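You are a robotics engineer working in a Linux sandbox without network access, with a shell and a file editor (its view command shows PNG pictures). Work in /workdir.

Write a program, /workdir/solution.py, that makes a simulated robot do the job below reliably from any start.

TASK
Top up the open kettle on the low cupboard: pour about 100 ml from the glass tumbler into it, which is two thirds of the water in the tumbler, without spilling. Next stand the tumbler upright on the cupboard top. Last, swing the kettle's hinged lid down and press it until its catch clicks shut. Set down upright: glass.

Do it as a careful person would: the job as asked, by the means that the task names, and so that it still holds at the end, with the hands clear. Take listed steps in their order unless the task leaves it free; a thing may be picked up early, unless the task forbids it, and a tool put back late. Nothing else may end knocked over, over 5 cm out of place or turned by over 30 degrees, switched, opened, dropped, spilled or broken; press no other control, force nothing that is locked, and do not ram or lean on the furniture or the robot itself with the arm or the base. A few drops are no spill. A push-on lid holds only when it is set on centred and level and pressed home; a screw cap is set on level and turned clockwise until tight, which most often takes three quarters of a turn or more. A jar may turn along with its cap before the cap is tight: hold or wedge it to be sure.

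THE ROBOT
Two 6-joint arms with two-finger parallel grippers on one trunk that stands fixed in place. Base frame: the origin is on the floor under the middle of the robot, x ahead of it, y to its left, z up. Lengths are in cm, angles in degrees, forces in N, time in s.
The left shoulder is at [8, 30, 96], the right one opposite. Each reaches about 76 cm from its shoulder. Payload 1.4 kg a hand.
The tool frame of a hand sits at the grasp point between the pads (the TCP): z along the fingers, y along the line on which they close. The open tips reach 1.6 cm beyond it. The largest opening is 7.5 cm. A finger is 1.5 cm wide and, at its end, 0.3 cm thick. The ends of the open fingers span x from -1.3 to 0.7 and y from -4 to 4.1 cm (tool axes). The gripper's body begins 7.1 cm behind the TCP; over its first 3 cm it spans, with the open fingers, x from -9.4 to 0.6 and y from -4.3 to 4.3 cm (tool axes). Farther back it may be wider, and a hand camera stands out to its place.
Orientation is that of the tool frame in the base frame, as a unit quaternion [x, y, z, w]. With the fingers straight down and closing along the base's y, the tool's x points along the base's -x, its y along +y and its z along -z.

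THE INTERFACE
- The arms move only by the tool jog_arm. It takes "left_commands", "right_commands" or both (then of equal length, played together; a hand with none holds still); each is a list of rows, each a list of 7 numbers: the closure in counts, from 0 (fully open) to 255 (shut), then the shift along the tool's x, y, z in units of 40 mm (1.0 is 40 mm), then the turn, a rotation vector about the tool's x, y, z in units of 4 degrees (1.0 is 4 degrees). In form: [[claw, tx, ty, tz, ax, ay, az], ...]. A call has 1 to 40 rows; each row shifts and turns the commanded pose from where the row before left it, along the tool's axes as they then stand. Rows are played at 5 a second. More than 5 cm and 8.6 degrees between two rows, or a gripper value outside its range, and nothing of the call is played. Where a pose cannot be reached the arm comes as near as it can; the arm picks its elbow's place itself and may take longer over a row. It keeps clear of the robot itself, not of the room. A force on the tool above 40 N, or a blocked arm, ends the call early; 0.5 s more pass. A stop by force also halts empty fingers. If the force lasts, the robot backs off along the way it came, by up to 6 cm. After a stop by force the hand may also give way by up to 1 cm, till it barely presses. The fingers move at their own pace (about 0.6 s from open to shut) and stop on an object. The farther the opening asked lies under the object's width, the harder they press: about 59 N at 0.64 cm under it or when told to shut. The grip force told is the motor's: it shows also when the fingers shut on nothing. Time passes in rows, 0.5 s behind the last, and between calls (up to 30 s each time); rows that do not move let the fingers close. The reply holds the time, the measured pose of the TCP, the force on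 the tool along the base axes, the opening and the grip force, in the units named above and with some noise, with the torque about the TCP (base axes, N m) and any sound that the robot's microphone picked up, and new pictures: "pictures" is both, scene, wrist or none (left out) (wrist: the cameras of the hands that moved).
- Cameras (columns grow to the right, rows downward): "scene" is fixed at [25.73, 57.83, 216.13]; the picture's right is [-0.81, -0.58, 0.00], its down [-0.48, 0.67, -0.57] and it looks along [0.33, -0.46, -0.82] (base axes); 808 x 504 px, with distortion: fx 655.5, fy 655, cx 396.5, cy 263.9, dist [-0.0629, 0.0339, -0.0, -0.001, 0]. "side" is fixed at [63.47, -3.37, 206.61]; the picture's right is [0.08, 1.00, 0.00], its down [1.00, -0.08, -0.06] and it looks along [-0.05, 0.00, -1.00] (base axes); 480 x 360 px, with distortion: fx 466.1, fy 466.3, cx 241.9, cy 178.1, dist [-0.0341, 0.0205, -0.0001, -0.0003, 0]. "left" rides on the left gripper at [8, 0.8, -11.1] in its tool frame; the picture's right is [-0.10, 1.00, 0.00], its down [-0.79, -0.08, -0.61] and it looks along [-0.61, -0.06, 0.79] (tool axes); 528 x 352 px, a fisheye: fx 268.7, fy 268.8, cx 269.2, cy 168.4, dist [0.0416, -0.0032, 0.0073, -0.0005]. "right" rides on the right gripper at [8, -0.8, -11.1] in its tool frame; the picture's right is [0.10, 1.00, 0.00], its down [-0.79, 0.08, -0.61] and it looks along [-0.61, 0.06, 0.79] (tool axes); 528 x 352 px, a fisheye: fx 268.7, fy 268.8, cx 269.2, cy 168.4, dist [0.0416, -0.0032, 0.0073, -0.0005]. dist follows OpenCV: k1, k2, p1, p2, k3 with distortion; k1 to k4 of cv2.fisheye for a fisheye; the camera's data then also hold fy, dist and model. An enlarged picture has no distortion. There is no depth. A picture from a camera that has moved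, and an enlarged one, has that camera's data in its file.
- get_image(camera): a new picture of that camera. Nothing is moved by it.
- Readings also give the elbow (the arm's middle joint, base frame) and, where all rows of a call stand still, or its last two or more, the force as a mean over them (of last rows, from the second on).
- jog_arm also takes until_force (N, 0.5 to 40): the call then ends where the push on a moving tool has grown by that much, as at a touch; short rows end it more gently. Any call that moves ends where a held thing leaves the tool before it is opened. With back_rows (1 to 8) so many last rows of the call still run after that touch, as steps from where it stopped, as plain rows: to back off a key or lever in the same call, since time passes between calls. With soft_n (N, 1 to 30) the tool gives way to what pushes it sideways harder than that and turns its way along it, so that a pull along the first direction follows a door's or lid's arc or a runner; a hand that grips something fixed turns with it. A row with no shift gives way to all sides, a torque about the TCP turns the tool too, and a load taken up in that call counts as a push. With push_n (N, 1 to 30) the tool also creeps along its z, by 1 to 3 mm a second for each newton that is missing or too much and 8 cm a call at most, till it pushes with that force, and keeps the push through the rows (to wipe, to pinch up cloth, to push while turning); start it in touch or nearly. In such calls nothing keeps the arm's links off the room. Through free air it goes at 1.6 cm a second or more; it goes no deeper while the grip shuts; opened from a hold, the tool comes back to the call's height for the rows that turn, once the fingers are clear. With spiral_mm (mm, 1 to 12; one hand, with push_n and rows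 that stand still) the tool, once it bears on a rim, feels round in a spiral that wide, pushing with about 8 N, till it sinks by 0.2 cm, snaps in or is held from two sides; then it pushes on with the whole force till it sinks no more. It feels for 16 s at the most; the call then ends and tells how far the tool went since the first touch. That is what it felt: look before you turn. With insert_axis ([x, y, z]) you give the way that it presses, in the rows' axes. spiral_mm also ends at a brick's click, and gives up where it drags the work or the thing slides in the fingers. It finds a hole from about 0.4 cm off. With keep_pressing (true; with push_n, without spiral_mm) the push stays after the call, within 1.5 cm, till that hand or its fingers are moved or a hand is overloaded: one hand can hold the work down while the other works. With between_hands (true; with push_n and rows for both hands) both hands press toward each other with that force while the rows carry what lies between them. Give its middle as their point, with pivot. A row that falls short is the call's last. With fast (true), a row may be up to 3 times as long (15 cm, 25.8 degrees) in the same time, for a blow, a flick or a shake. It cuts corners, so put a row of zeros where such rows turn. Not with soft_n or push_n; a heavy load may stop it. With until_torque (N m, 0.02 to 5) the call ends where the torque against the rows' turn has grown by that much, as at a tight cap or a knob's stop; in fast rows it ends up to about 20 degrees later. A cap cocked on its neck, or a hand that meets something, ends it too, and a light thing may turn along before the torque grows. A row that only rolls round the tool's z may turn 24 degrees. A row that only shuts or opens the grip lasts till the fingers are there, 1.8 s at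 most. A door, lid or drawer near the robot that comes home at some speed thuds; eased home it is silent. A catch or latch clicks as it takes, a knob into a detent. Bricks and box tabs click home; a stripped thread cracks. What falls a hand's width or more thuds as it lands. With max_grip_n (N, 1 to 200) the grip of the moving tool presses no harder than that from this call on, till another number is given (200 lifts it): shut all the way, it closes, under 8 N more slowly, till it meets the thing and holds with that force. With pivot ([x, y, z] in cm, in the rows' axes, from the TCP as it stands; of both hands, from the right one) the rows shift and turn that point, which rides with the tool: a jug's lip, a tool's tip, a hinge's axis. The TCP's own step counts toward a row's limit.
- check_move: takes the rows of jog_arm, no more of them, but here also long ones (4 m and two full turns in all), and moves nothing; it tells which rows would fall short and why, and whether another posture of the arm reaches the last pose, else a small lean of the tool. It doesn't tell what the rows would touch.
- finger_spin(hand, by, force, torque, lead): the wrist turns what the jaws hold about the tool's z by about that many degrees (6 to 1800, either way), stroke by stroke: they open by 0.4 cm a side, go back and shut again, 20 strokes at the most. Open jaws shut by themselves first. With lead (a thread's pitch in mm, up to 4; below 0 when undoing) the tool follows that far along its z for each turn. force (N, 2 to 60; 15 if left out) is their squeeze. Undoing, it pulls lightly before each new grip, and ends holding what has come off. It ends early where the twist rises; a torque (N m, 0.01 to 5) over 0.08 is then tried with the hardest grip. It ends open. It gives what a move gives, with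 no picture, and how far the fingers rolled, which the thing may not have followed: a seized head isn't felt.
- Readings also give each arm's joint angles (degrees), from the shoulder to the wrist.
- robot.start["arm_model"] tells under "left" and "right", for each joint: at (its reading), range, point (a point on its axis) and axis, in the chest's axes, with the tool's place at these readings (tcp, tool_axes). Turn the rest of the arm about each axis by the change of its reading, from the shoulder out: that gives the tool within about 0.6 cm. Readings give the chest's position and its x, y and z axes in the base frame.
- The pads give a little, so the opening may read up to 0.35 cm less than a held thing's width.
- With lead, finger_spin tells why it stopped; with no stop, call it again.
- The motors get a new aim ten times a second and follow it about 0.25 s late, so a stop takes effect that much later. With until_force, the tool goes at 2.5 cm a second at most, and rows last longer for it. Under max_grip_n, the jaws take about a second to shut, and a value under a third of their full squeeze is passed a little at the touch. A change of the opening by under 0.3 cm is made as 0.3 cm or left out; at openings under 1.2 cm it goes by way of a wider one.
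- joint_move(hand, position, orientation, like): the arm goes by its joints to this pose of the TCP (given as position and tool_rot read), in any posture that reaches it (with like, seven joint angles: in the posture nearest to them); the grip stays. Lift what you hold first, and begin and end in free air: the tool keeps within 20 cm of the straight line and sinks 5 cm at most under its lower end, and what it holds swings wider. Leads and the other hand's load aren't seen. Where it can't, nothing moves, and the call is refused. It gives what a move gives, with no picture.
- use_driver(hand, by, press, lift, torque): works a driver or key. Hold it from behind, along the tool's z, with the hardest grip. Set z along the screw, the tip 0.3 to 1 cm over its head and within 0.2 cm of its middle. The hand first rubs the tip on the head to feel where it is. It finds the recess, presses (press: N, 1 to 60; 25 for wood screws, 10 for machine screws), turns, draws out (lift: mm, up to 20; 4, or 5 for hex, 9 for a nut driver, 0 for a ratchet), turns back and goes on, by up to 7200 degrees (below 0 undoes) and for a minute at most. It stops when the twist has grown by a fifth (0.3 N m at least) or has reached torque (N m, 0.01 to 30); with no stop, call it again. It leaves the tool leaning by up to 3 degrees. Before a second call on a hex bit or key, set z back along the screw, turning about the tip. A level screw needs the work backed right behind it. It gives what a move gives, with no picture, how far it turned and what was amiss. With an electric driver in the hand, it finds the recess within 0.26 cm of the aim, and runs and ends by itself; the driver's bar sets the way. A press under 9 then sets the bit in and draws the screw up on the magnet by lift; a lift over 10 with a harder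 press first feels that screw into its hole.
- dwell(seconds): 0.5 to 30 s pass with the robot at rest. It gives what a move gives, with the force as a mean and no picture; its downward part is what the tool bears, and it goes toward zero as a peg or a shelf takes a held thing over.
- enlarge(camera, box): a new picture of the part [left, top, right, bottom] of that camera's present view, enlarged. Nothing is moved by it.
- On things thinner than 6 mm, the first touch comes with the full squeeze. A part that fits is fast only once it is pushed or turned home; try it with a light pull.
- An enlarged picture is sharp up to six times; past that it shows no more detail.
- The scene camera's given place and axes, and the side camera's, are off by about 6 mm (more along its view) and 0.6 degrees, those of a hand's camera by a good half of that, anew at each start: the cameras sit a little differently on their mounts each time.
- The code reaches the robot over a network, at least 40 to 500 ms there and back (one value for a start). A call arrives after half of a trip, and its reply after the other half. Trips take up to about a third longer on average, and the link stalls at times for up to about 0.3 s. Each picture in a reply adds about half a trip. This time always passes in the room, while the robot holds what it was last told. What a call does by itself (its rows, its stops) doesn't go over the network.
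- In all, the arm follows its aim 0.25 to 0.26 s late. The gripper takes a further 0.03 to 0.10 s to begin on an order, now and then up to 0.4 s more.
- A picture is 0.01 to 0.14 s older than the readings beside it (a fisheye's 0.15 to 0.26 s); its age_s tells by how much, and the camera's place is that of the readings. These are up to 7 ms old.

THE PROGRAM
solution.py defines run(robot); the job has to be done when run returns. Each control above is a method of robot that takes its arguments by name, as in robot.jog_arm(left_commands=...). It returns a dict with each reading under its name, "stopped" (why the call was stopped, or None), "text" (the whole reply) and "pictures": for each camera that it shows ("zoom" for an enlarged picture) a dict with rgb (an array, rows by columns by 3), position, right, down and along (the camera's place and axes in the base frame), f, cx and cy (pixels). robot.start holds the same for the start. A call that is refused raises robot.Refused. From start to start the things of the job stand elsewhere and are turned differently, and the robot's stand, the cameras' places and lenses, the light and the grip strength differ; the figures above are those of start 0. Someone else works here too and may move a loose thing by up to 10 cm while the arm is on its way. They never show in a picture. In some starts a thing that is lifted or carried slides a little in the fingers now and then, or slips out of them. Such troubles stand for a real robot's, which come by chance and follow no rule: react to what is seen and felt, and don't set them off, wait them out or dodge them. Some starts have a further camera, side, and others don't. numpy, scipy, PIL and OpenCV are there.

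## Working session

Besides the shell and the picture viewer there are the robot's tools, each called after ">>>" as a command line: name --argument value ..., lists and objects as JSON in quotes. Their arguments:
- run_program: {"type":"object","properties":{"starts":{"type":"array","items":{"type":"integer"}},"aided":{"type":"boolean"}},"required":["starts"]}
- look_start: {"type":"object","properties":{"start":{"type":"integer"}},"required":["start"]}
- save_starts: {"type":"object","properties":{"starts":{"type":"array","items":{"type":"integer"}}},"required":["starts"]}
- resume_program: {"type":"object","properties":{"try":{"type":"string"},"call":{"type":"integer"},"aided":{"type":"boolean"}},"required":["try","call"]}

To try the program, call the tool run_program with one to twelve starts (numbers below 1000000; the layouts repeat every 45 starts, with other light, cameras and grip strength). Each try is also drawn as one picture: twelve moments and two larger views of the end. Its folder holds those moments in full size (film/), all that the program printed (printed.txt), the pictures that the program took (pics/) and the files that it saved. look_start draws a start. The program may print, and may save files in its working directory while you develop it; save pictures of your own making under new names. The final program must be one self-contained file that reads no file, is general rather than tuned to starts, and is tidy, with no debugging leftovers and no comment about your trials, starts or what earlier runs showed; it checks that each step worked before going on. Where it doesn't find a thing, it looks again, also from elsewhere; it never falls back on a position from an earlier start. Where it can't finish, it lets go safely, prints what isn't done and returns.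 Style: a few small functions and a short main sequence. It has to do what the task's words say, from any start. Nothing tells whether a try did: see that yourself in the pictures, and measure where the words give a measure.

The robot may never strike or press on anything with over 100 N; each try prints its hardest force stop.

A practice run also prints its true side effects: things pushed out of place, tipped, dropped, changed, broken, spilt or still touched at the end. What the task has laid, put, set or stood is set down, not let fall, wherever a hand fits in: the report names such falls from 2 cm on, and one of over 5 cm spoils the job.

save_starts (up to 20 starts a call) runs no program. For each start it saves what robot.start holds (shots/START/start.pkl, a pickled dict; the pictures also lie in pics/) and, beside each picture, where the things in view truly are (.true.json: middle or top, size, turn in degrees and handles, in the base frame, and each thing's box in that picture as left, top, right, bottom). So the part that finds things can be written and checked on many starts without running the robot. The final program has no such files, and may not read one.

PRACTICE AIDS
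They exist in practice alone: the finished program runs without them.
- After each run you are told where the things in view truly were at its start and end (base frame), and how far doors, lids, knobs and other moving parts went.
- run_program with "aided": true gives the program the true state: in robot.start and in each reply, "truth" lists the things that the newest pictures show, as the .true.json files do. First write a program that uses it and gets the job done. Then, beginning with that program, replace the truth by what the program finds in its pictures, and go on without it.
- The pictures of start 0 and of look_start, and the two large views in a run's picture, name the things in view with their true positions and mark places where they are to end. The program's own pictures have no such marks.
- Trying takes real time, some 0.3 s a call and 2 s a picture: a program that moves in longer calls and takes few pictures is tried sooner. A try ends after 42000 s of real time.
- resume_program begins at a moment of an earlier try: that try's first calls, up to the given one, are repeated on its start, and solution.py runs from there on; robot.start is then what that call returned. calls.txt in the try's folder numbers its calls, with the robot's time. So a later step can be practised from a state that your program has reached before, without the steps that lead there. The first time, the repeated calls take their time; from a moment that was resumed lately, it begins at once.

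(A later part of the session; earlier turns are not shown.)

>>> run_program --starts '[111,124,137,156,174,200,213,231,257,304]'

```text
start 111: the program ran to its end; ended at 232 s after 93 calls; force stops 0; side effects: none; picture: runs/033_start111/film.png
truly, at the start (base frame, cm): brush glass middle [65.5, 16.3, 85.0], turned -98.0 degrees; kettle middle [62.0, -11.9, 89.8], turned 90.0 degrees; low cupboard top top [69.8, -10.0, 80.0], turned -90.0 degrees; kettle lid middle [61.9, -9.7, 105.6], turned to 81.9 degrees (shut 0.0, open 82.0); kettle base middle [73.0, -35.2, 81.1], turned -90.0 degrees; kettle switch middle [71.7, -9.5, 82.2], turned to -0.0 degrees (shut 0.0, open 14.0)
truly, at the end (base frame, cm): brush glass middle [55.4, 6.3, 85.0], turned -113.0 degrees; kettle middle [62.0, -11.9, 89.8], turned 90.0 degrees; low cupboard top top [69.8, -10.0, 80.0], turned -90.0 degrees; kettle lid middle [61.9, -14.7, 99.9], turned to -0.0 degrees (shut 0.0, open 82.0); kettle base middle [73.0, -35.2, 81.1], turned -90.0 degrees
truly, parts that move: kettle lid turns from 0 (shut) to 82 (open) degrees: 81.9 at the start, -0 to 81.9 on the way, -0 at the end; kettle switch turns from 0 (shut) to 14 (open) degrees: -0 at the start, -0 to -0 on the way, 0 at the end; soap pump slides from 0 (shut) to 13 (open) mm: -0 at the start, -0 to -0 on the way, -0 at the end; left low cupboard door turns from 0 (shut) to 108 (open) degrees: 0 at the start, 0 to 0 on the way, 0 at the end
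Poured about 97 ml of 156 ml; the tumbler stands.
The lid has clicked shut.

start 124: the program ran to its end; ended at 241 s after 97 calls; force stops 0; side effects: none; picture: runs/033_start124/film.png
truly, at the start (base frame, cm): brush glass middle [55.6, 22.5, 85.0], turned -61.0 degrees; kettle middle [62.0, -6.9, 89.8], turned 90.0 degrees; low cupboard top top [69.8, -5.0, 80.0], turned -90.0 degrees; kettle lid middle [61.9, -4.7, 105.6], turned to 81.9 degrees (shut 0.0, open 82.0); kettle base middle [73.0, -30.2, 81.1], turned -90.0 degrees; kettle switch middle [71.7, -4.5, 82.2], turned to -0.0 degrees (shut 0.0, open 14.0)
truly, at the end (base frame, cm): brush glass middle [54.8, 11.1, 85.0], turned -75.0 degrees; kettle middle [62.0, -6.9, 89.8], turned 90.0 degrees; low cupboard top top [69.8, -5.0, 80.0], turned -90.0 degrees; kettle lid middle [61.9, -9.7, 99.9], turned to -0.0 degrees (shut 0.0, open 82.0); kettle base middle [73.0, -30.2, 81.1], turned -90.0 degrees
truly, parts that move: kettle lid turns from 0 (shut) to 82 (open) degrees: 81.9 at the start, -0 to 81.9 on the way, -0 at the end; kettle switch turns from 0 (shut) to 14 (open) degrees: -0 at the start, -0 to -0 on the way, 0 at the end; soap pump slides from 0 (shut) to 13 (open) mm: -0 at the start, -0 to -0 on the way, -0 at the end; left low cupboard door turns from 0 (shut) to 108 (open) degrees: 0 at the start, 0 to 0 on the way, 0 at the end
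Poured about 95 ml of 156 ml; the tumbler stands.
The lid has clicked shut.

start 137: the program ran to its end; ended at 218 s after 98 calls; force stops 0; side effects: none; picture: runs/033_start137/film.png
truly, at the start (base frame, cm): brush glass middle [62.0, 12.6, 85.0], turned 12.0 degrees; kettle middle [65.5, -5.5, 89.8], turned -88.0 degrees; low cupboard top top [74.8, -5.0, 80.0], turned -90.0 degrees; kettle lid middle [65.7, -7.7, 105.6], turned to 81.9 degrees (shut 0.0, open 82.0); kettle switch middle [56.0, -8.3, 82.2], turned to -0.0 degrees (shut 0.0, open 14.0); kettle base middle [78.0, -30.2, 81.1], turned -90.0 degrees
truly, at the end (base frame, cm): brush glass middle [59.9, 12.1, 85.0], turned 13.0 degrees; kettle middle [65.5, -5.5, 89.8], turned -88.0 degrees; low cupboard top top [74.8, -5.0, 80.0], turned -90.0 degrees; kettle lid middle [65.5, -2.7, 99.9], turned to -0.0 degrees (shut 0.0, open 82.0); kettle switch middle [56.0, -8.3, 82.2], turned to 0.0 degrees (shut 0.0, open 14.0)
truly, parts that move: kettle lid turns from 0 (shut) to 82 (open) degrees: 81.9 at the start, -0 to 81.9 on the way, -0 at the end; kettle switch turns from 0 (shut) to 14 (open) degrees: -0 at the start, -0 to -0 on the way, 0 at the end; soap pump slides from 0 (shut) to 13 (open) mm: -0 at the start, -0 to -0 on the way, -0 at the end; left low cupboard door turns from 0 (shut) to 108 (open) degrees: 0 at the start, 0 to 0 on the way, 0 at the end
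Poured about 100 ml of 156 ml; the tumbler stands.
The lid has clicked shut.

start 156: the program ran to its end; ended at 202 s after 93 calls; force stops 0; side effects: none; picture: runs/033_start156/film.png
truly, at the start (base frame, cm): brush glass middle [65.5, 16.3, 85.0], turned -98.0 degrees; kettle middle [62.0, -11.9, 89.8], turned 90.0 degrees; low cupboard top top [69.8, -10.0, 80.0], turned -90.0 degrees; kettle lid middle [61.9, -9.7, 105.6], turned to 81.9 degrees (shut 0.0, open 82.0); kettle base middle [73.0, -35.2, 81.1], turned -90.0 degrees; kettle switch middle [71.7, -9.5, 82.2], turned to -0.0 degrees (shut 0.0, open 14.0)
truly, at the end (base frame, cm): brush glass middle [55.6, 6.0, 85.0], turned -114.0 degrees; kettle middle [62.0, -11.9, 89.8], turned 90.0 degrees; low cupboard top top [69.8, -10.0, 80.0], turned -90.0 degrees; kettle lid middle [61.9, -14.7, 99.9], turned to -0.0 degrees (shut 0.0, open 82.0); kettle base middle [73.0, -35.2, 81.1], turned -90.0 degrees
truly, parts that move: kettle lid turns from 0 (shut) to 82 (open) degrees: 81.9 at the start, -0 to 81.9 on the way, -0 at the end; kettle switch turns from 0 (shut) to 14 (open) degrees: -0 at the start, -0 to -0 on the way, 0 at the end; soap pump slides from 0 (shut) to 13 (open) mm: -0 at the start, -0 to -0 on the way, -0 at the end; left low cupboard door turns from 0 (shut) to 108 (open) degrees: 0 at the start, 0 to 0 on the way, 0 at the end
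Poured about 108 ml of 156 ml; the tumbler stands.
The lid has clicked shut.

start 174: the program ran to its end; ended at 163 s after 78 calls; force stops 0; side effects: none; picture: runs/033_start174/film.png
truly, at the start (base frame, cm): brush glass middle [58.2, 20.3, 85.0], turned 157.0 degrees; kettle middle [65.3, -7.0, 89.8], turned 82.0 degrees; low cupboard top top [74.8, -5.0, 80.0], turned -90.0 degrees; kettle lid middle [65.6, -4.8, 105.6], turned to 81.9 degrees (shut 0.0, open 82.0); kettle base middle [78.0, -30.2, 81.1], turned -90.0 degrees; kettle switch middle [75.2, -5.9, 82.2], turned to -0.0 degrees (shut 0.0, open 14.0)
truly, at the end (base frame, cm): brush glass middle [58.8, 20.4, 85.0], turned 158.0 degrees; kettle middle [65.3, -7.0, 89.8], turned 82.0 degrees; low cupboard top top [74.8, -5.0, 80.0], turned -90.0 degrees; kettle lid middle [64.9, -9.8, 99.9], turned to -0.0 degrees (shut 0.0, open 82.0)
truly, parts that move: kettle lid turns from 0 (shut) to 82 (open) degrees: 81.9 at the start, -0 to 81.9 on the way, -0 at the end; kettle switch turns from 0 (shut) to 14 (open) degrees: -0 at the start, -0 to -0 on the way, 0 at the end; soap pump slides from 0 (shut) to 13 (open) mm: -0 at the start, -0 to -0 on the way, -0 at the end; left low cupboard door turns from 0 (shut) to 108 (open) degrees: 0 at the start, 0 to 0 on the way, 0 at the end
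Poured about 99 ml of 156 ml; the tumbler stands.
The lid has clicked shut.

start 200: the program ran to its end; ended at 239 s after 96 calls; force stops 0; side effects: none; picture: runs/033_start200/film.png
truly, at the start (base frame, cm): brush glass middle [72.0, 15.5, 85.0], turned -62.0 degrees; kettle middle [71.2, -11.1, 89.8], turned 93.0 degrees; low cupboard top top [79.8, -10.0, 80.0], turned -90.0 degrees; kettle lid middle [71.0, -8.9, 105.6], turned to 81.9 degrees (shut 0.0, open 82.0); kettle base middle [83.0, -35.2, 81.1], turned -90.0 degrees
truly, at the end (base frame, cm): brush glass middle [64.4, 5.4, 85.0], turned -70.0 degrees; kettle middle [71.2, -11.1, 89.8], turned 93.0 degrees; low cupboard top top [79.8, -10.0, 80.0], turned -90.0 degrees; kettle lid middle [71.3, -13.9, 99.9], turned to -0.0 degrees (shut 0.0, open 82.0)
truly, parts that move: kettle lid turns from 0 (shut) to 82 (open) degrees: 81.9 at the start, -0 to 81.9 on the way, -0 at the end; kettle switch turns from 0 (shut) to 14 (open) degrees: -0 at the start, -0 to -0 on the way, 0 at the end; soap pump slides from 0 (shut) to 13 (open) mm: -0 at the start, -0 to -0 on the way, -0 at the end; left low cupboard door turns from 0 (shut) to 108 (open) degrees: 0 at the start, 0 to 0 on the way, 0 at the end
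Poured about 93 ml of 156 ml; the tumbler stands.
The lid has clicked shut.

start 213: the program ran to its end; ended at 222 s after 101 calls; force stops 0; side effects: none; picture: runs/033_start213/film.png
truly, at the start (base frame, cm): brush glass middle [55.7, 17.3, 85.0], turned 176.0 degrees; kettle middle [62.0, -1.9, 89.8], turned 90.0 degrees; low cupboard top top [69.8, 0.0, 80.0], turned -90.0 degrees; kettle lid middle [61.9, 0.3, 105.6], turned to 81.9 degrees (shut 0.0, open 82.0); kettle base middle [73.0, -25.2, 81.1], turned -90.0 degrees; kettle switch middle [71.7, 0.5, 82.2], turned to -0.0 degrees (shut 0.0, open 14.0); egg middle [79.0, 10.4, 82.8], turned -165.0 degrees
truly, at the end (base frame, cm): brush glass middle [55.4, 15.1, 85.0], turned 171.0 degrees; kettle middle [62.0, -1.9, 89.8], turned 90.0 degrees; low cupboard top top [69.8, 0.0, 80.0], turned -90.0 degrees; kettle lid middle [62.0, -4.7, 99.9], turned to -0.0 degrees (shut 0.0, open 82.0); kettle base middle [73.0, -25.2, 81.1], turned -90.0 degrees
truly, parts that move: kettle lid turns from 0 (shut) to 82 (open) degrees: 81.9 at the start, -0 to 81.9 on the way, -0 at the end; kettle switch turns from 0 (shut) to 14 (open) degrees: -0 at the start, -0 to -0 on the way, 0 at the end; soap pump slides from 0 (shut) to 13 (open) mm: -0 at the start, -0 to -0 on the way, -0 at the end; left low cupboard door turns from 0 (shut) to 108 (open) degrees: 0 at the start, 0 to 0 on the way, 0 at the end
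Poured about 100 ml of 156 ml; the tumbler stands.
The lid has clicked shut.

start 231: the program ran to its end; ended at 327 s after 196 calls; force stops 0; side effects: brush glass broken; spilled 150 ml or g; brush glass was dropped, not set down; something was spilt; picture: runs/033_start231/film.png
truly, at the start (base frame, cm): brush glass middle [56.5, 22.6, 85.0], turned -13.0 degrees; kettle middle [58.4, -10.4, 89.8], turned 177.0 degrees; low cupboard top top [69.8, -5.0, 80.0], turned -90.0 degrees; kettle lid middle [56.2, -10.4, 105.6], turned to 81.9 degrees (shut 0.0, open 82.0); kettle base middle [73.0, -30.2, 81.1], turned -90.0 degrees; kettle switch middle [56.5, -0.7, 82.2], turned to -0.0 degrees (shut 0.0, open 14.0)
truly, at the end (base frame, cm): brush glass middle [1516.8, 919.8, -6004.7], turned -170.0 degrees; kettle middle [58.4, -10.4, 89.8], turned 177.0 degrees; low cupboard top top [69.8, -5.0, 80.0], turned -90.0 degrees; kettle lid middle [56.2, -10.4, 105.6], turned to 81.9 degrees (shut 0.0, open 82.0); kettle base middle [73.0, -30.2, 81.1], turned -90.0 degrees; kettle switch middle [56.5, -0.7, 82.2], turned to -0.0 degrees (shut 0.0, open 14.0)
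truly, parts that move: kettle lid turns from 0 (shut) to 82 (open) degrees: 81.9 at the start, 81.9 to 81.9 on the way, 81.9 at the end; kettle switch turns from 0 (shut) to 14 (open) degrees: -0 at the start, -0 to -0 on the way, -0 at the end; soap pump slides from 0 (shut) to 13 (open) mm: -0 at the start, -0 to -0 on the way, -0 at the end; left low cupboard door turns from 0 (shut) to 108 (open) degrees: 0 at the start, 0 to 0 on the way, 0 at the end
Drawing back, as the left arm fell short (stopped in row 14 (left hand): the held thing left the tool)
Drawing back, as the right arm fell short (stopped in row 16 (right hand): the held thing left the tool)
Drawing back, as the tumbler is out of reach
Drawing back, as the tumbler is out of reach
Drawing back, as the tumbler is out of reach
Drawing back, as the tumbler is out of reach
Drawing back, as the tumbler is out of reach
Drawing back, as the tumbler is out of reach
Not done: pouring, standing the tumbler down and shutting the lid, as the tumbler could not be emptied far enough.

start 257: the program ran to its end; ended at 247 s after 96 calls; force stops 0; side effects: none; picture: runs/033_start257/film.png
truly, at the start (base frame, cm): brush glass middle [67.0, 20.2, 85.0], turned 9.0 degrees; kettle middle [67.0, -1.9, 89.8], turned 90.0 degrees; low cupboard top top [74.8, 0.0, 80.0], turned -90.0 degrees; kettle lid middle [66.9, 0.3, 105.6], turned to 81.9 degrees (shut 0.0, open 82.0); kettle base middle [78.0, -25.2, 81.1], turned -90.0 degrees
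truly, at the end (base frame, cm): brush glass middle [60.0, 13.6, 85.0], turned -2.0 degrees; kettle middle [67.0, -1.9, 89.8], turned 90.0 degrees; low cupboard top top [74.8, 0.0, 80.0], turned -90.0 degrees; kettle lid middle [67.0, -4.7, 99.9], turned to -0.0 degrees (shut 0.0, open 82.0)
truly, parts that move: kettle lid turns from 0 (shut) to 82 (open) degrees: 81.9 at the start, -0 to 81.9 on the way, -0 at the end; kettle switch turns from 0 (shut) to 14 (open) degrees: -0 at the start, -0 to -0 on the way, 0 at the end; soap pump slides from 0 (shut) to 13 (open) mm: -0 at the start, -0 to -0 on the way, -0 at the end; left low cupboard door turns from 0 (shut) to 108 (open) degrees: 0 at the start, 0 to 0 on the way, 0 at the end
Poured about 104 ml of 156 ml; the tumbler stands.
The lid has clicked shut.

start 304: the program ran to its end; ended at 205 s after 90 calls; force stops 0; side effects: none; picture: runs/033_start304/film.png
truly, at the start (base frame, cm): brush glass middle [55.6, 22.5, 85.0], turned -61.0 degrees; kettle middle [62.0, -6.9, 89.8], turned 90.0 degrees; low cupboard top top [69.8, -5.0, 80.0], turned -90.0 degrees; kettle lid middle [61.9, -4.7, 105.6], turned to 81.9 degrees (shut 0.0, open 82.0); kettle base middle [73.0, -30.2, 81.1], turned -90.0 degrees; kettle switch middle [71.7, -4.5, 82.2], turned to -0.0 degrees (shut 0.0, open 14.0)
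truly, at the end (base frame, cm): brush glass middle [55.1, 11.6, 85.0], turned -74.0 degrees; kettle middle [62.0, -6.9, 89.8], turned 90.0 degrees; low cupboard top top [69.8, -5.0, 80.0], turned -90.0 degrees; kettle lid middle [61.9, -9.7, 99.9], turned to -0.0 degrees (shut 0.0, open 82.0); kettle base middle [73.0, -30.2, 81.1], turned -90.0 degrees
truly, parts that move: kettle lid turns from 0 (shut) to 82 (open) degrees: 81.9 at the start, -0 to 81.9 on the way, -0 at the end; kettle switch turns from 0 (shut) to 14 (open) degrees: -0 at the start, -0 to -0 on the way, 0 at the end; soap pump slides from 0 (shut) to 13 (open) mm: -0 at the start, -0 to -0 on the way, -0 at the end; left low cupboard door turns from 0 (shut) to 108 (open) degrees: 0 at the start, 0 to 0 on the way, 0 at the end
Poured about 110 ml of 156 ml; the tumbler stands.
The lid has clicked shut.
```

```bash
cd /workdir; cp solution.py final_v6.py
head -c 600 runs/033_start231/calls.txt; echo; sed -n '70,100p' runs/033_start231/calls.txt | cut -c1-170; ls runs/033_start231 runs/033_start231/film
```

```text
1 2.4 s jog_arm
2 4.8 s jog_arm
3 4.8 s enlarge
4 7.1 s enlarge
5 12.7 s enlarge
6 13.2 s enlarge
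7 13.6 s enlarge
8 14.0 s enlarge
9 16.7 s enlarge
10 17.1 s enlarge
11 17.5 s enlarge
12 24.3 s jog_arm
13 25.3 s jog_arm
14 26.3 s jog_arm
15 26.3 s enlarge
16 26.9 s enlarge
17 30.9 s jog_arm
18 31.9 s jog_arm
19 32.9 s jog_arm
20 33.9 s jog_arm
21 33.9 s enlarge
22 34.3 s enlarge
23 36.4 s jog_arm
24 36.5 s enlarge
25 37.9 s jog_arm
26 40.2 s jog_arm
27 42.0 s jog_arm
28 49.4 s jog_arm
29 50.5 s dwell
30 52.7 s jog_arm
31 55.3 s jog_arm
32 59.1 s jog_arm
33 59.8 s joint_move
34 59.9 s enlarge

70 127.2 s enlarge
71 127.6 s enlarge
72 129.6 s jog_arm
73 129.7 s enlarge
74 131.1 s jog_arm
75 133.4 s jog_arm
76 134.4 s jog_arm
77 137.4 s jog_arm
78 138.3 s jog_arm
79 139.3 s jog_arm
80 141.1 s jog_arm
81 145.9 s jog_arm
82 147.0 s dwell
83 149.0 s jog_arm
84 151.6 s jog_arm
85 156.6 s jog_arm
86 157.3 s joint_move
87 157.4 s enlarge
88 157.8 s enlarge
89 158.2 s enlarge
90 161.0 s enlarge
91 161.4 s enlarge
92 161.8 s enlarge
93 162.2 s enlarge
94 162.5 s enlarge
95 164.7 s enlarge
96 165.0 s enlarge
97 165.4 s enlarge
98 173.2 s jog_arm
99 174.2 s jog_arm
100 174.3 s enlarge
runs/033_start231:
calls.txt
film
film.png
pics
printed.txt
solution.py

runs/033_start231/film:
00_0s.png
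01_24s.png
02_42s.png
03_60s.png
04_83s.png
05_104s.png
06_134s.png
07_165s.png
08_196s.png
09_232s.png
10_280s.png
11_327s.png
```

View /workdir/runs/033_start231/film.png

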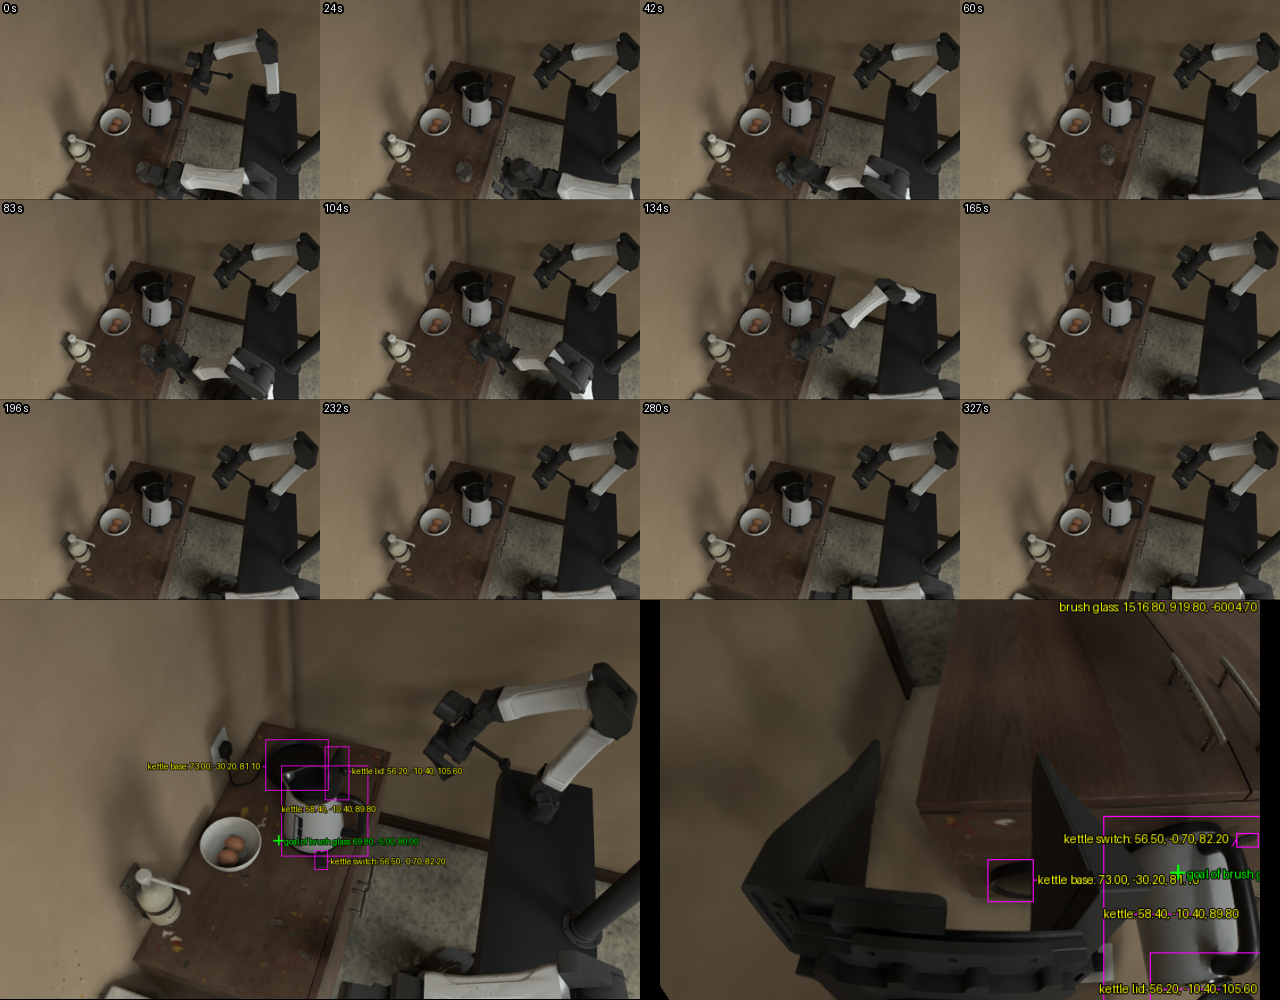

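```bash
cd /workdir && md5sum solution.py final_v6.py && ls && cat final.sh && wc -l src/*.py && ls runs 2>/dev/null | tail -20
```

```text
903d533db246343f9e4fc98efb8a7ca4  solution.py
903d533db246343f9e4fc98efb8a7ca4  final_v6.py
build.sh
cmdpose.py
devlib.py
ed.py
exp0.py
exp1.py
exp2.py
exp3.py
exp_block.py
exp_block2.py
final.sh
final_v5.py
final_v6.py
flow.py
ik.py
kin.py
leads.py
leads2.py
levels.pkl
mk2.sh
mock.py
mont.py
p1.py
p2.py
pics
plan0.py
plan1.py
plan2.py
pt.py
pt2.py
runs
shots
show.py
show2.py
sn.sh
solution.py
src
src_v1
src_v2
src_v3
src_v4
src_v5
start0
sum.sh
summ.py
t1.py
t10.py
t11.py
t2.py
t3.py
t4.py
t5.py
t6.py
t7.py
t8.py
t9.py
tm.py
tune.py
tune2.py
tune3.py
vis.py
vt.py
x_press.py
#!/bin/bash
# final build: no dev lines
cd /workdir
cat src/[a-e]_*.py | grep -v '#DEV$' > solution.py
python3 - <<'P'
import ast,re,builtins
s=open('/workdir/solution.py').read();t=ast.parse(s)
assert not re.search(r'CFG|note\(|tell\(|peek\(|DEV|open\(',s)
names=[n.id for n in ast.walk(t) if isinstance(n,ast.Name) and isinstance(n.ctx,ast.Load)]+[n.attr for n in ast.walk(t) if isinstance(n,ast.Attribute) and isinstance(n.ctx,ast.Load)]
defs=[n.name for n in ast.walk(t) if isinstance(n,(ast.FunctionDef,ast.ClassDef))]+[n.id for n in ast.walk(t) if isinstance(n,ast.Name) and isinstance(n.ctx,ast.Store)]
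args=[a.arg for n in ast.walk(t) if isinstance(n,ast.arguments) for a in n.args+n.kwonlyargs+[x for x in (n.vararg,n.kwarg) if x]]
print('unused',sorted({d for d in defs+args if d not in names and d not in('_','run','__init__')}))
print('undefined',sorted({n.id for n in ast.walk(t) if isinstance(n,ast.Name) and n.id not in defs+args+dir(builtins)+['np','cv2','Rot','product','why','again']}))
print(len(s.splitlines()),'lines, longest',max(map(len,s.splitlines())))
P
  141 src/a_geom.py
  128 src/b_vision.py
  133 src/c_arm.py
  242 src/d_room.py
  247 src/e_steps.py
   71 src/z_dev.py
  962 total
031_start38
031_start39
031_start40
031_start41
031_start42
031_start43
031_start44
032_start39
032_start4
032_start44
033_start111
033_start124
033_start137
033_start156
033_start174
033_start200
033_start213
033_start231
033_start257
033_start304
```

```bash
cd /workdir && cat solution.py | sed -n 1,430p
```

```text
"""Pours 100 ml from the tumbler into the kettle, stands the tumbler down and shuts the kettle's lid.

The left hand brings the tumbler to the cupboard's front edge. There the right hand can take it low and
level, with its camera hanging in front of the doors, which is the hold that reaches over the kettle.
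Lengths are in cm and angles in degrees. A pose is (position, rotation matrix).
"""
from itertools import product

import cv2
import numpy as np
from scipy.spatial.transform import Rotation as Rot

X, Y, UP = np.eye(3)
TOP, DOOR = 80.0, 1.9                                   # the cupboard: height, thickness of its doors
GLASS_H, GLASS_FOOT, GLASS_RIM = 10.0, 3.03, 3.44       # the tumbler: height and outer radii
FLOOR, BORE, GLASS_WEIGHT = 1.04, (2.93, 3.22), 2.2     # its inside, and its weight when empty (N)
LEVELS = np.arange(FLOOR + .4, GLASS_H - 1.2, .03)      # where its water may stand
RIM_Z, RIM_R = 19.6, 6.0                                # the kettle, whose x axis points to its handle
HINGE, LID_OPEN = np.array([6.2, 0, 19.9]), 82
WANTED_ML = 100
OVER_TILT = 5.5                                         # past the tilt that would keep the rest, as water takes time to flow
LOW_GRIP = 3.5                                          # how high the pouring hand holds the tumbler
CLOSE_UP = [110, 20, 430, 340]                          # the part of a hand's picture that lies round its fingers


class Stuck(Exception):
    """A step did not work."""


# ---------------------------------------------------------------- geometry
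def rot(axis, deg):
    return Rot.from_rotvec(np.radians(deg) * np.asarray(axis, float)).as_matrix()


def turn_between(R0, R1):
    return Rot.from_matrix(R1 @ R0.T).as_rotvec(degrees=True)


def heading(deg):
    a = np.radians(deg)
    return np.stack([np.cos(a), np.sin(a), 0 * a], -1)


def azimuth(v):
    return np.degrees(np.arctan2(v[1], v[0]))


def aim(az, pitch):
    """Tool axes with the fingers toward az, pitched down, and the jaws level."""
    return rot(UP, az) @ rot(Y, pitch + 90)


def eased(steps):
    return (1 - np.cos(np.linspace(0, np.pi, steps + 1)[1:])) / 2


def between(a, b, shares):
    turn = turn_between(a[1], b[1])
    return [(a[0] + s * (b[0] - a[0]), rot(turn, s) @ a[1]) for s in shares]


def water_ml(level, tilt=0):
    """Water in the tumbler up to a level on its axis or, when it is tilted, on its lower side."""
    z = np.linspace(FLOOR, GLASS_H, 300)
    r = np.interp(z, [FLOOR, GLASS_H], BORE)
    depth = (level - z) / max(np.tan(np.radians(tilt)), 1e-3) - BORE[1]
    half = np.arccos(np.clip(-depth / r, -1, 1))
    return np.mean(r ** 2 * (half - np.sin(2 * half) / 2)) * (GLASS_H - FLOOR)


def tilt_keeping(ml):
    """The tilt at which the tumbler holds just that much."""
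    tilts = np.arange(88, 20, -1)
    return np.interp(ml, [water_ml(GLASS_H, t) for t in tilts], tilts)


def hand_hull(opening):
    """Points on the fingers, body, wrist and camera, in tool axes."""
    pts = []
    for z, back, thick in ((1.6, -.7, .3), (0, -2.1, .7), (-2, -3.9, 1.2), (-4, -5.7, 2.1), (-6, -9.4, 3.4), (-9, -9.4, 3.4)):
        wide = opening / 2 + np.array([0, thick])
        pts += [[x, y, z] for x in np.linspace(back, .8, 5) for y in (*wide, *-wide)]
    pts += [[x, y, z] for x in (-9.4, -4.5, .9) for y in (-4.6, -1.5, 1.5, 4.6) for z in (-7.1, -11.5)]
    for z in (-16, -20, -24):
        pts += list(4.3 * heading(np.arange(0, 360, 60)) + [-4.5, 0, z])
    pts += [[x, y, z] for x, ahead in ((4, -11), (7, -10), (9.7, -9.7)) for y in (-2, 2) for z in (ahead, -14)]
    return np.array(pts)


OPEN_HAND = hand_hull(7.5)
GLASS_HULL = np.vstack([np.interp(z, [0, GLASS_H], [GLASS_FOOT, GLASS_RIM]) * heading(np.arange(0, 360, 30)) + z * UP
                        for z in np.linspace(0, GLASS_H, 6)])


def both(a, b):
    """Distance from the overlap of two shapes, given the distance from each."""
    return np.hypot(np.maximum(a, 0), np.maximum(b, 0)) + np.minimum(np.maximum(a, b), 0)


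def kettle_gap(pts, kettle, with_lid=True):
    """Least distance of points (..., n, 3) from the kettle."""
    def ball(centre, radius):
        return np.linalg.norm(p - centre, axis=-1) - radius

    p = (pts - kettle[0]) @ kettle[1]
    x, y, z = np.moveaxis(p, -1, 0)
    body = both(np.hypot(x, y) - np.interp(z, [3, RIM_Z], [7.8, RIM_R]), z - RIM_Z)
    handle = both(abs(y) - 1.2, both(abs(x - 10) - 4.1, z - 19.2))
    spout, switch = ball([-6.6, 0, 18.5], 1.4), ball([5.5, -9.6, 2.2], 2.2)
    lid = both(np.hypot(y, z - 26) - RIM_R, abs((p - [5.4, 0, 26]) @ [.99, 0, .14]) - .8)
    knob = ball([7.2, 0, 27.4], 1.4)
    return np.min([body, handle, spout, switch] + [lid, knob] * with_lid, 0).min(-1)


def cupboard_gap(pts, front):
    """Least distance of points (..., n, 3) from the cupboard and its door handles."""
    x, y, z = np.moveaxis(pts - front, -1, 0)
    return np.minimum(both(-DOOR - x, z), both(both(-6.4 - x, abs(y) - 5.6), z + 5)).min(-1)


def linkage(shoulder, p, R):
    """For tool poses: the arm's three pitch joints, their axis, and the reach (cm) that it has to spare."""
    upper, fore = 26.4, 25.2
    z = R[..., 2]
    wrist = p + R @ [-4.55, 0, -16.55] - shoulder
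    out = wrist * [1, 1, 0] / np.hypot(wrist[..., :1], wrist[..., 1:2])
    axis = np.cross(UP, out)

    def leaning(angle):
        return np.sin(angle)[..., None] * out + np.cos(angle)[..., None] * UP

    lean = np.arctan2((z * out).sum(-1), z[..., 2])
    arm = wrist - 2 * out - 7.4 * leaning(lean)
    span = np.linalg.norm(arm, axis=-1)
    bend = np.arccos(np.clip((span ** 2 - upper ** 2 - fore ** 2) / (2 * upper * fore), -1, 1))
    lift = np.arctan2((arm * out).sum(-1), arm[..., 2]) - np.arctan2(fore * np.sin(bend), upper + fore * np.cos(bend))
    pitch = np.degrees(lean - lift - bend) - 13.8
    yaw = np.degrees(np.arcsin(np.clip((z * axis).sum(-1), -1, 1)))
    roll = np.degrees(np.arccos(np.clip((R[..., 0] * leaning(lean + np.pi / 2)).sum(-1), -1, 1)))
    spare = np.min([upper + fore - span, (88 - abs(pitch)) / 5, (80 - abs(yaw)) / 5, (118 - roll) / 5], 0)
    return shoulder + 2 * out + np.array([arm, upper * leaning(lift), 0 * arm]), axis, spare


# ---------------------------------------------------------------- seeing
def project(view, pts):
    """Where a picture shows points: column + i * row."""
    d = (pts - np.asarray(view["position"])) @ np.array([view["right"], view["down"], view["along"]]).T
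    ray = d[..., 0] + 1j * d[..., 1]
    angle = np.minimum(np.arctan2(abs(ray), d[..., 2]), 1.4)
    r = angle if view.get("model") == "fisheye" else np.tan(angle)
    k = view.get("dist", (0, 0))
    return view["cx"] + 1j * view["cy"] + view["f"] * r * (1 + k[0] * r ** 2 + k[1] * r ** 4) * ray / (abs(ray) + 1e-9)


def edge_map(view):
    """The direction (as a doubled angle) and clarity of the edge at each pixel."""
    light = cv2.GaussianBlur(np.log(view["rgb"].astype(np.float32) + 15), (0, 0), 1)
    slope = cv2.Sobel(light, -1, 1, 0) + 1j * cv2.Sobel(light, -1, 0, 1)
    power = (abs(slope) ** 2).mean(-1)
    along = -(slope ** 2).mean(-1) / (power + 8 * np.median(power) + .002)
    return np.dstack([along.real, along.imag]).astype(np.float32)


def match(view, edges, lines):
    """How well short lines (..., n, 2, 3) lie on the picture's edges: 0 by chance, 1 at best."""
    a, b = np.moveaxis(project(view, lines), -1, 0)
    mid = ((a + b) / 2).astype(np.complex64).reshape(-1, a.shape[-1])
    found = cv2.remap(edges, mid.real.copy(), mid.imag.copy(), cv2.INTER_LINEAR).reshape(*a.shape, 2)
    way = (b - a) ** 2 / (abs(b - a) ** 2 + 1e-9)
    return (found[..., 0] * way.real + found[..., 1] * way.imag).mean(-1)


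def fit(view, outline, pose, middle, spread):
    """Searches round a pose for the one whose outline matches best. Gives the pose and its match.

    spread says how far off the pose may be: along the thing's own axes and, about its middle, round them."""
    rng, edges, spread = np.random.default_rng(0), edge_map(view), np.array(spread, float)
    middle = middle * UP
    centre = pose[0] + pose[1] @ middle
    per_cm = abs(project(view, centre + view["right"]) - project(view, centre))

    def posed(change):
        R = pose[1] @ rot(change[..., 3:], 1)
        return centre + change[..., :3] @ pose[1].T - R @ middle, R

    tries, best = rng.uniform(-spread, spread, (3000, 6)), np.zeros(6)
    for blur in np.geomspace(.45, .04, 14):
        p, R = posed(best)
        lines = outline((view["position"] - p) @ R)
        p, R = posed(tries)
        lines = (lines.reshape(-1, 3) @ R.swapaxes(1, 2) + p[:, None]).reshape(len(p), -1, 2, 3)
        score = match(view, cv2.GaussianBlur(edges, (0, 0), max(blur * per_cm, .7)), lines)
        order = np.argsort(.015 * ((tries / (spread + 1e-9)) ** 2).sum(1) - score)[:50]
        elite, best = tries[order], tries[order[0]]
        a, b, c = elite[rng.integers(50, size=(3, 550))]
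        tries = np.vstack([elite, a + rng.random((550, 1)) * (b - c) + .3 * blur * np.minimum(spread, 4) * rng.uniform(-1, 1, a.shape)])
    return posed(best), score[order[0]]


def strokes(*curves):
    return np.concatenate([np.stack([c[:-1], c[1:]], 1) for c in curves])


def ring(z, radius, start=0, sweep=360):
    return radius * heading(start + np.linspace(0, sweep, 1 + round(sweep / 12))) + z * UP


def flanks(eye, low, high):
    """The two sides of a cone between (z, radius) low and high, as seen from the eye."""
    z, r = np.linspace(low, high, 15).T
    slope = (high[1] - low[1]) / (high[0] - low[0])
    half = np.degrees(np.arccos(np.clip((r[0] + slope * (eye[2] - z[0])) / np.hypot(*eye[:2]), -1, 1)))
    return [r[:, None] * heading(azimuth(eye) + way * half) + z[:, None] * UP for way in (-1, 1)]


def waterline(level, *arc):
    return ring(level, np.interp(level, [FLOOR, GLASS_H], BORE), *arc)


def glass_outline(eye, level=None):
    near = azimuth(eye) - 72, 144
    foot = ring(0, GLASS_FOOT, *near) if eye[2] > 0 else ring(0, GLASS_FOOT - .1)
    return strokes(ring(GLASS_H, GLASS_RIM - .08), foot, ring(FLOOR, BORE[0], *near),
                   *flanks(eye, (0, GLASS_FOOT), (GLASS_H, GLASS_RIM)), *[waterline(level)] if level else [])


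def kettle_outline(eye, lid_angle=LID_OPEN):
    turn = np.linspace(-180, 180, 31)
    rim = (RIM_R + 1.8 * np.exp(-((abs(turn) - 180) / 17) ** 2))[:, None] * heading(turn) + RIM_Z * UP
    lid = np.maximum(ring(.1, 5.9) - 6.3 * X, [-10.6, -9, 0]) @ rot(Y, lid_angle).T + HINGE
    grip = np.array([[7.5, 9, 10.2, 11.8, 12.5, 12.6, 12.7, 12.8, 12.9, 12.3, 10.9, 8.5], [0] * 12,
                     [18.1, 18.1, 18.1, 17.4, 15.7, 13, 11, 9, 6.6, 5.3, 4.7, 4.7]]).T
    beside = np.cross(np.gradient(grip, axis=0), grip - eye)
    beside *= 1.1 / np.linalg.norm(beside, axis=1, keepdims=True)
    return strokes(rim, lid, grip + beside, grip - beside, ring(1.75, 7.85, azimuth(eye) - 84, 168),
                   *flanks(eye, (3, 7.85), (18, 6.2)))


def cupboard_outline(eye):
    """The top, the doors and their handles, from the middle of the top's front edge."""
    ends = [((0, 0, 0), (0, 40, 0)), ((-DOOR, 0, 0), (-DOOR, 40, 0)), ((-DOOR, 40, 0), (30, 40, 0)),
            ((-DOOR, 0, 0), (-DOOR, 0, -20)), ((-DOOR, 40, 0), (-DOOR, 40, -20)), ((-5.6, 4.6, -5), (-5.6, 4.6, -20))]
    half = strokes(*[np.linspace(a, b, 16) for a, b in ends])
    return np.vstack([half, half * [1, -1, 1]])


def finger_outline(eye):
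    inner = np.linspace([-1.2, 3.75, .9], [-4.2, 3.75, -3.8], 12)
    outer = np.linspace([[.5, 4.1, .7], [.5, 4.9, -2.1]], [[.5, 4.9, -2.1], [.5, 6.3, -5.3]], 8, axis=1)
    half = strokes(inner, *outer)
    return np.vstack([half, half * [1, -1, 1]])


def water_signs(view, glass):
    """For each of the LEVELS, how well a picture of the upright tumbler shows a waterline there."""
    foot, R = glass
    toward = azimuth((view["position"] - foot) @ R)
    lines = np.array([strokes(waterline(level, toward - 60, 120), waterline(level, toward + 120, 120)) for level in LEVELS])
    return match(view, cv2.GaussianBlur(edge_map(view), (0, 0), 1), foot + lines @ R.T)


def zoom(robot, camera, view, centre, size):
    """An enlarged picture of a box in the room, or None where the camera's view does not hold it."""
    at = project(view, centre + np.array(list(product((-.5, .5), repeat=3))) * size)
    height, width = view["rgb"].shape[:2]
    box = np.clip([at.real.min(), at.imag.min(), at.real.max(), at.imag.max()], 0, [width - 1, height - 1] * 2)
    if min(box[2:] - box[:2]) < 30:
        return None
    return robot.enlarge(camera=camera, box=[int(b) for b in box])["pictures"]["zoom"]


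# ---------------------------------------------------------------- moving
class Arm:
    """One arm, moved to tool poses in the room. Its command leads the goal by as much as it gives way."""

    STIFFNESS = 10, 80, 80      # of the wrist, elbow and shoulder, N m / rad

    def __init__(self, robot, side):
        self.robot, self.side, self.reply = robot, side, robot.start
        way = 1 if side == "left" else -1
        self.shoulder = np.array(robot.start["chest position"]) + [6, 30 * way, 0]
        self.rest = np.array([31., 36 * way, 89]), aim(15 * way, 70)
        self.claw, self.heard, self.lost = 0, "", False
        self.load = 0               # downward force on the tool, N
        self.held = None            # the tumbler's pose in tool axes
        self.width = None           # the opening that went with it
        self.place = None           # where it is to be stood down
        self.place_skew = None      # the skew that holds there
        self.skew = np.eye(3)       # turns the tool's axes as read into its true ones
        self.mount = None           # where its camera sees the TCP, in tool axes
        self.trim = np.zeros(6)     # what the lead has proved to lack
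        self.goal = self.command = self.reading()

    def reading(self):
        return np.array(self.reply[self.side + "_position"]), Rot.from_quat(self.reply[self.side + "_tool_rot"]).as_matrix()

    def pose(self):
        p, R = self.reading()
        return p, self.skew @ R

    def led(self, p, R, extra=0, lift=-.3):
        """The command under which the arm rests at p, R with its load and an extra one. lift turns each joint up."""
        R = self.skew.T @ R
        joints, axis, _ = linkage(self.shoulder, p, R)
        for joint, lever, stiffness in zip(joints, (p - joints) @ np.cross(axis, UP) / 100, self.STIFFNESS):
            turn = rot(axis, -np.degrees((self.load + extra) * lever / stiffness) - lift)
            p, R = joint + turn @ (p - joint), turn @ R
        return p + self.trim[:3], rot(self.trim[3:], 1) @ R

    def call(self, control, **arguments):
        try:
            self.reply = control(**arguments)
        except self.robot.Refused as why:
            raise Stuck(f"a move was refused ({why})")

    def play(self, commands):
        """Steps through the commands, five a second."""
        rows = [[self.claw, *map(float, np.r_[(p - p0) @ R0, turn_between(R0, R) @ R0] / 4)]
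                for (p0, R0), (p, R) in zip([self.command] + commands, commands)]
        self.call(self.robot.jog_arm, **{self.side + "_commands": rows})
        self.command = commands[-1]
        self.heard += str(self.reply.get("heard", ""))
        if self.reply["stopped"] or "out of reach" in self.reply["text"]:
            why = (self.reply["stopped"] or "out of reach").split(";")[0]
            self.call(self.robot.dwell, seconds=.5)
            self.load *= self.has_glass()
            self.goal, self.trim = self.pose(), np.zeros(6)
            self.command, self.lost = self.led(*self.goal), True
            raise Stuck(f"the {self.side} arm fell short ({why})")

    def move(self, *stops, speed=13, spin=30):
        """Goes smoothly by way of the stops. A load is carried a little high and let down at the end, so friction helps bear it."""
        self.goal, start = stops[-1], self.command
        way = [self.led(*stop, lift=2) for stop in stops] if self.load else [self.led(*stop) for stop in stops]
        way = np.array([np.r_[p, turn_between(start[1], R)] for p, R in [start, *way, self.led(*self.goal)]])
        steps = np.diff(way[:-1], axis=0)
        rows = 5 * np.maximum(np.linalg.norm(steps[:, :3] * [1, 1, 1.7], axis=1) / speed, np.linalg.norm(steps[:, 3:], axis=1) / spin)
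        times = np.cumsum([0, *rows * min(1, 29 / (rows.sum() + .01)), 7 if self.load else 0])
        blend = 5 if times[-1] > 3 else 2
        path = [np.convolve(np.interp(np.arange(2 - blend, times[-1] + blend), times, part), np.ones(blend) / blend, "valid") for part in way.T]
        self.play([(at[:3], rot(at[3:], 1) @ start[1]) for at in np.transpose(path)])

    def resume(self):
        """Sets the command anew where the free hand is, as a move that fell short leaves it unknown."""
        p, R = self.reading()
        self.call(self.robot.joint_move, hand=self.side, position=p.tolist(), orientation=Rot.from_matrix(R).as_quat().tolist(),
                  like=self.reply[self.side + "_joint angles"])
        self.command, self.lost = (p, R), False

    def settle(self, within=.2):
        """Trims the lead until the arm reads its goal, unless the hand does not follow."""
        before, offs, follows = self.trim, [], True
        while follows and len(offs) < 5:
            p, R = self.pose()
            miss = np.r_[self.goal[0] - p, turn_between(R, self.goal[1])]
            offs.append(max(np.linalg.norm(miss[:3]), np.linalg.norm(miss[3:]) / 4))
            if offs[-1] < within:
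                return
            if follows := np.linalg.norm((self.trim - before)[:3]) < 1.8 + 2 * (offs[0] - offs[-1]):
                self.trim = self.trim + .8 * miss
                self.move(self.goal, speed=7, spin=10)
        if not follows or offs[-1] > 1.2:
            self.trim = before
            raise Stuck(f"the {self.side} hand is held up")

    def grip(self, claw):
        self.claw = claw
        self.play([self.command] * 5)

    def opening(self):
        return self.reply[self.side + "_grip_width"]

    def has_glass(self):
        return 6 < self.opening() < 7.1

    def above(self, height):
        """The tool pose that has the tumbler upright, so high over its place."""
        return holding((self.place[0] + height * UP, self.place[1]), self.held)

    def hull(self):
        hand = hand_hull(0) if self.claw and self.held is None else OPEN_HAND
        return hand if self.held is None else np.vstack([hand, GLASS_HULL @ self.held[1].T + self.held[0]])

    def picture(self, box=None):
        """The hand camera's picture, with the camera placed where it truly sits on the hand."""
        if box:
            view = self.robot.enlarge(camera=self.side, box=box)["pictures"]["zoom"]
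        else:
            view = self.robot.get_image(camera=self.side)["pictures"][self.side]
        p, R = self.reading()
        if self.mount is None:
            self.mount = (fit(view, finger_outline, (p, R), 0, [1.3, 1.3, 1.3, 0, 0, 0])[0][0] - p) @ R
        axes = {name: self.skew @ view[name] for name in ("right", "down", "along")}
        return {**view, **axes, "position": p + self.skew @ (view["position"] - R @ self.mount - p)}

    def straighten(self, pose, middle):
        """Corrects the tool's axes by how an upright thing leans in this hand's picture; gives the thing's corrected pose."""
        (foot, R), p = pose, self.reading()[0]
        lean = np.degrees(np.cross(R[:, 2], UP))
        self.skew = rot(lean, .8) @ self.skew
        return p + rot(lean, .8) @ (foot + R @ (middle * UP) - p) - middle * UP, rot(lean, 1) @ R


# ---------------------------------------------------------------- the room
class Room:
    """Where the kettle, the tumbler and the cupboard's front edge are."""

    WORK = np.array([67, 3, 88]), np.array([40, 66, 16])
    FARTHEST = 83
    LOOKOUTS = ([38, 26, 106], -25), ([44, 40, 104], -45)

    def __init__(self, robot, scout):
        self.robot, self.scout = robot, scout
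        self.error = np.zeros(3)        # of the scene camera
        self.kettle = self.glass = self.front = self.level = None
        self.signs = 0                  # of the waterline, summed over the pictures since the last pour
        self.finder = {}                # the camera that last found each thing
        self.lid = LID_OPEN

    def cameras(self):
        yield from (name for name in ("scene", "side") if name in self.robot.start["pictures"])
        for spot, az in self.LOOKOUTS:
            self.scout.move((np.array(spot, float), aim(az, 60)))
            yield self.scout.side
        self.scout.move(self.scout.rest)

    def picture(self, camera, centre, size):
        by_hand = camera == self.scout.side
        view = zoom(self.robot, camera, self.scout.picture() if by_hand else self.robot.start["pictures"][camera], centre, size)
        return view and {**view, "position": view["position"] - self.error * (camera == "scene")}
```

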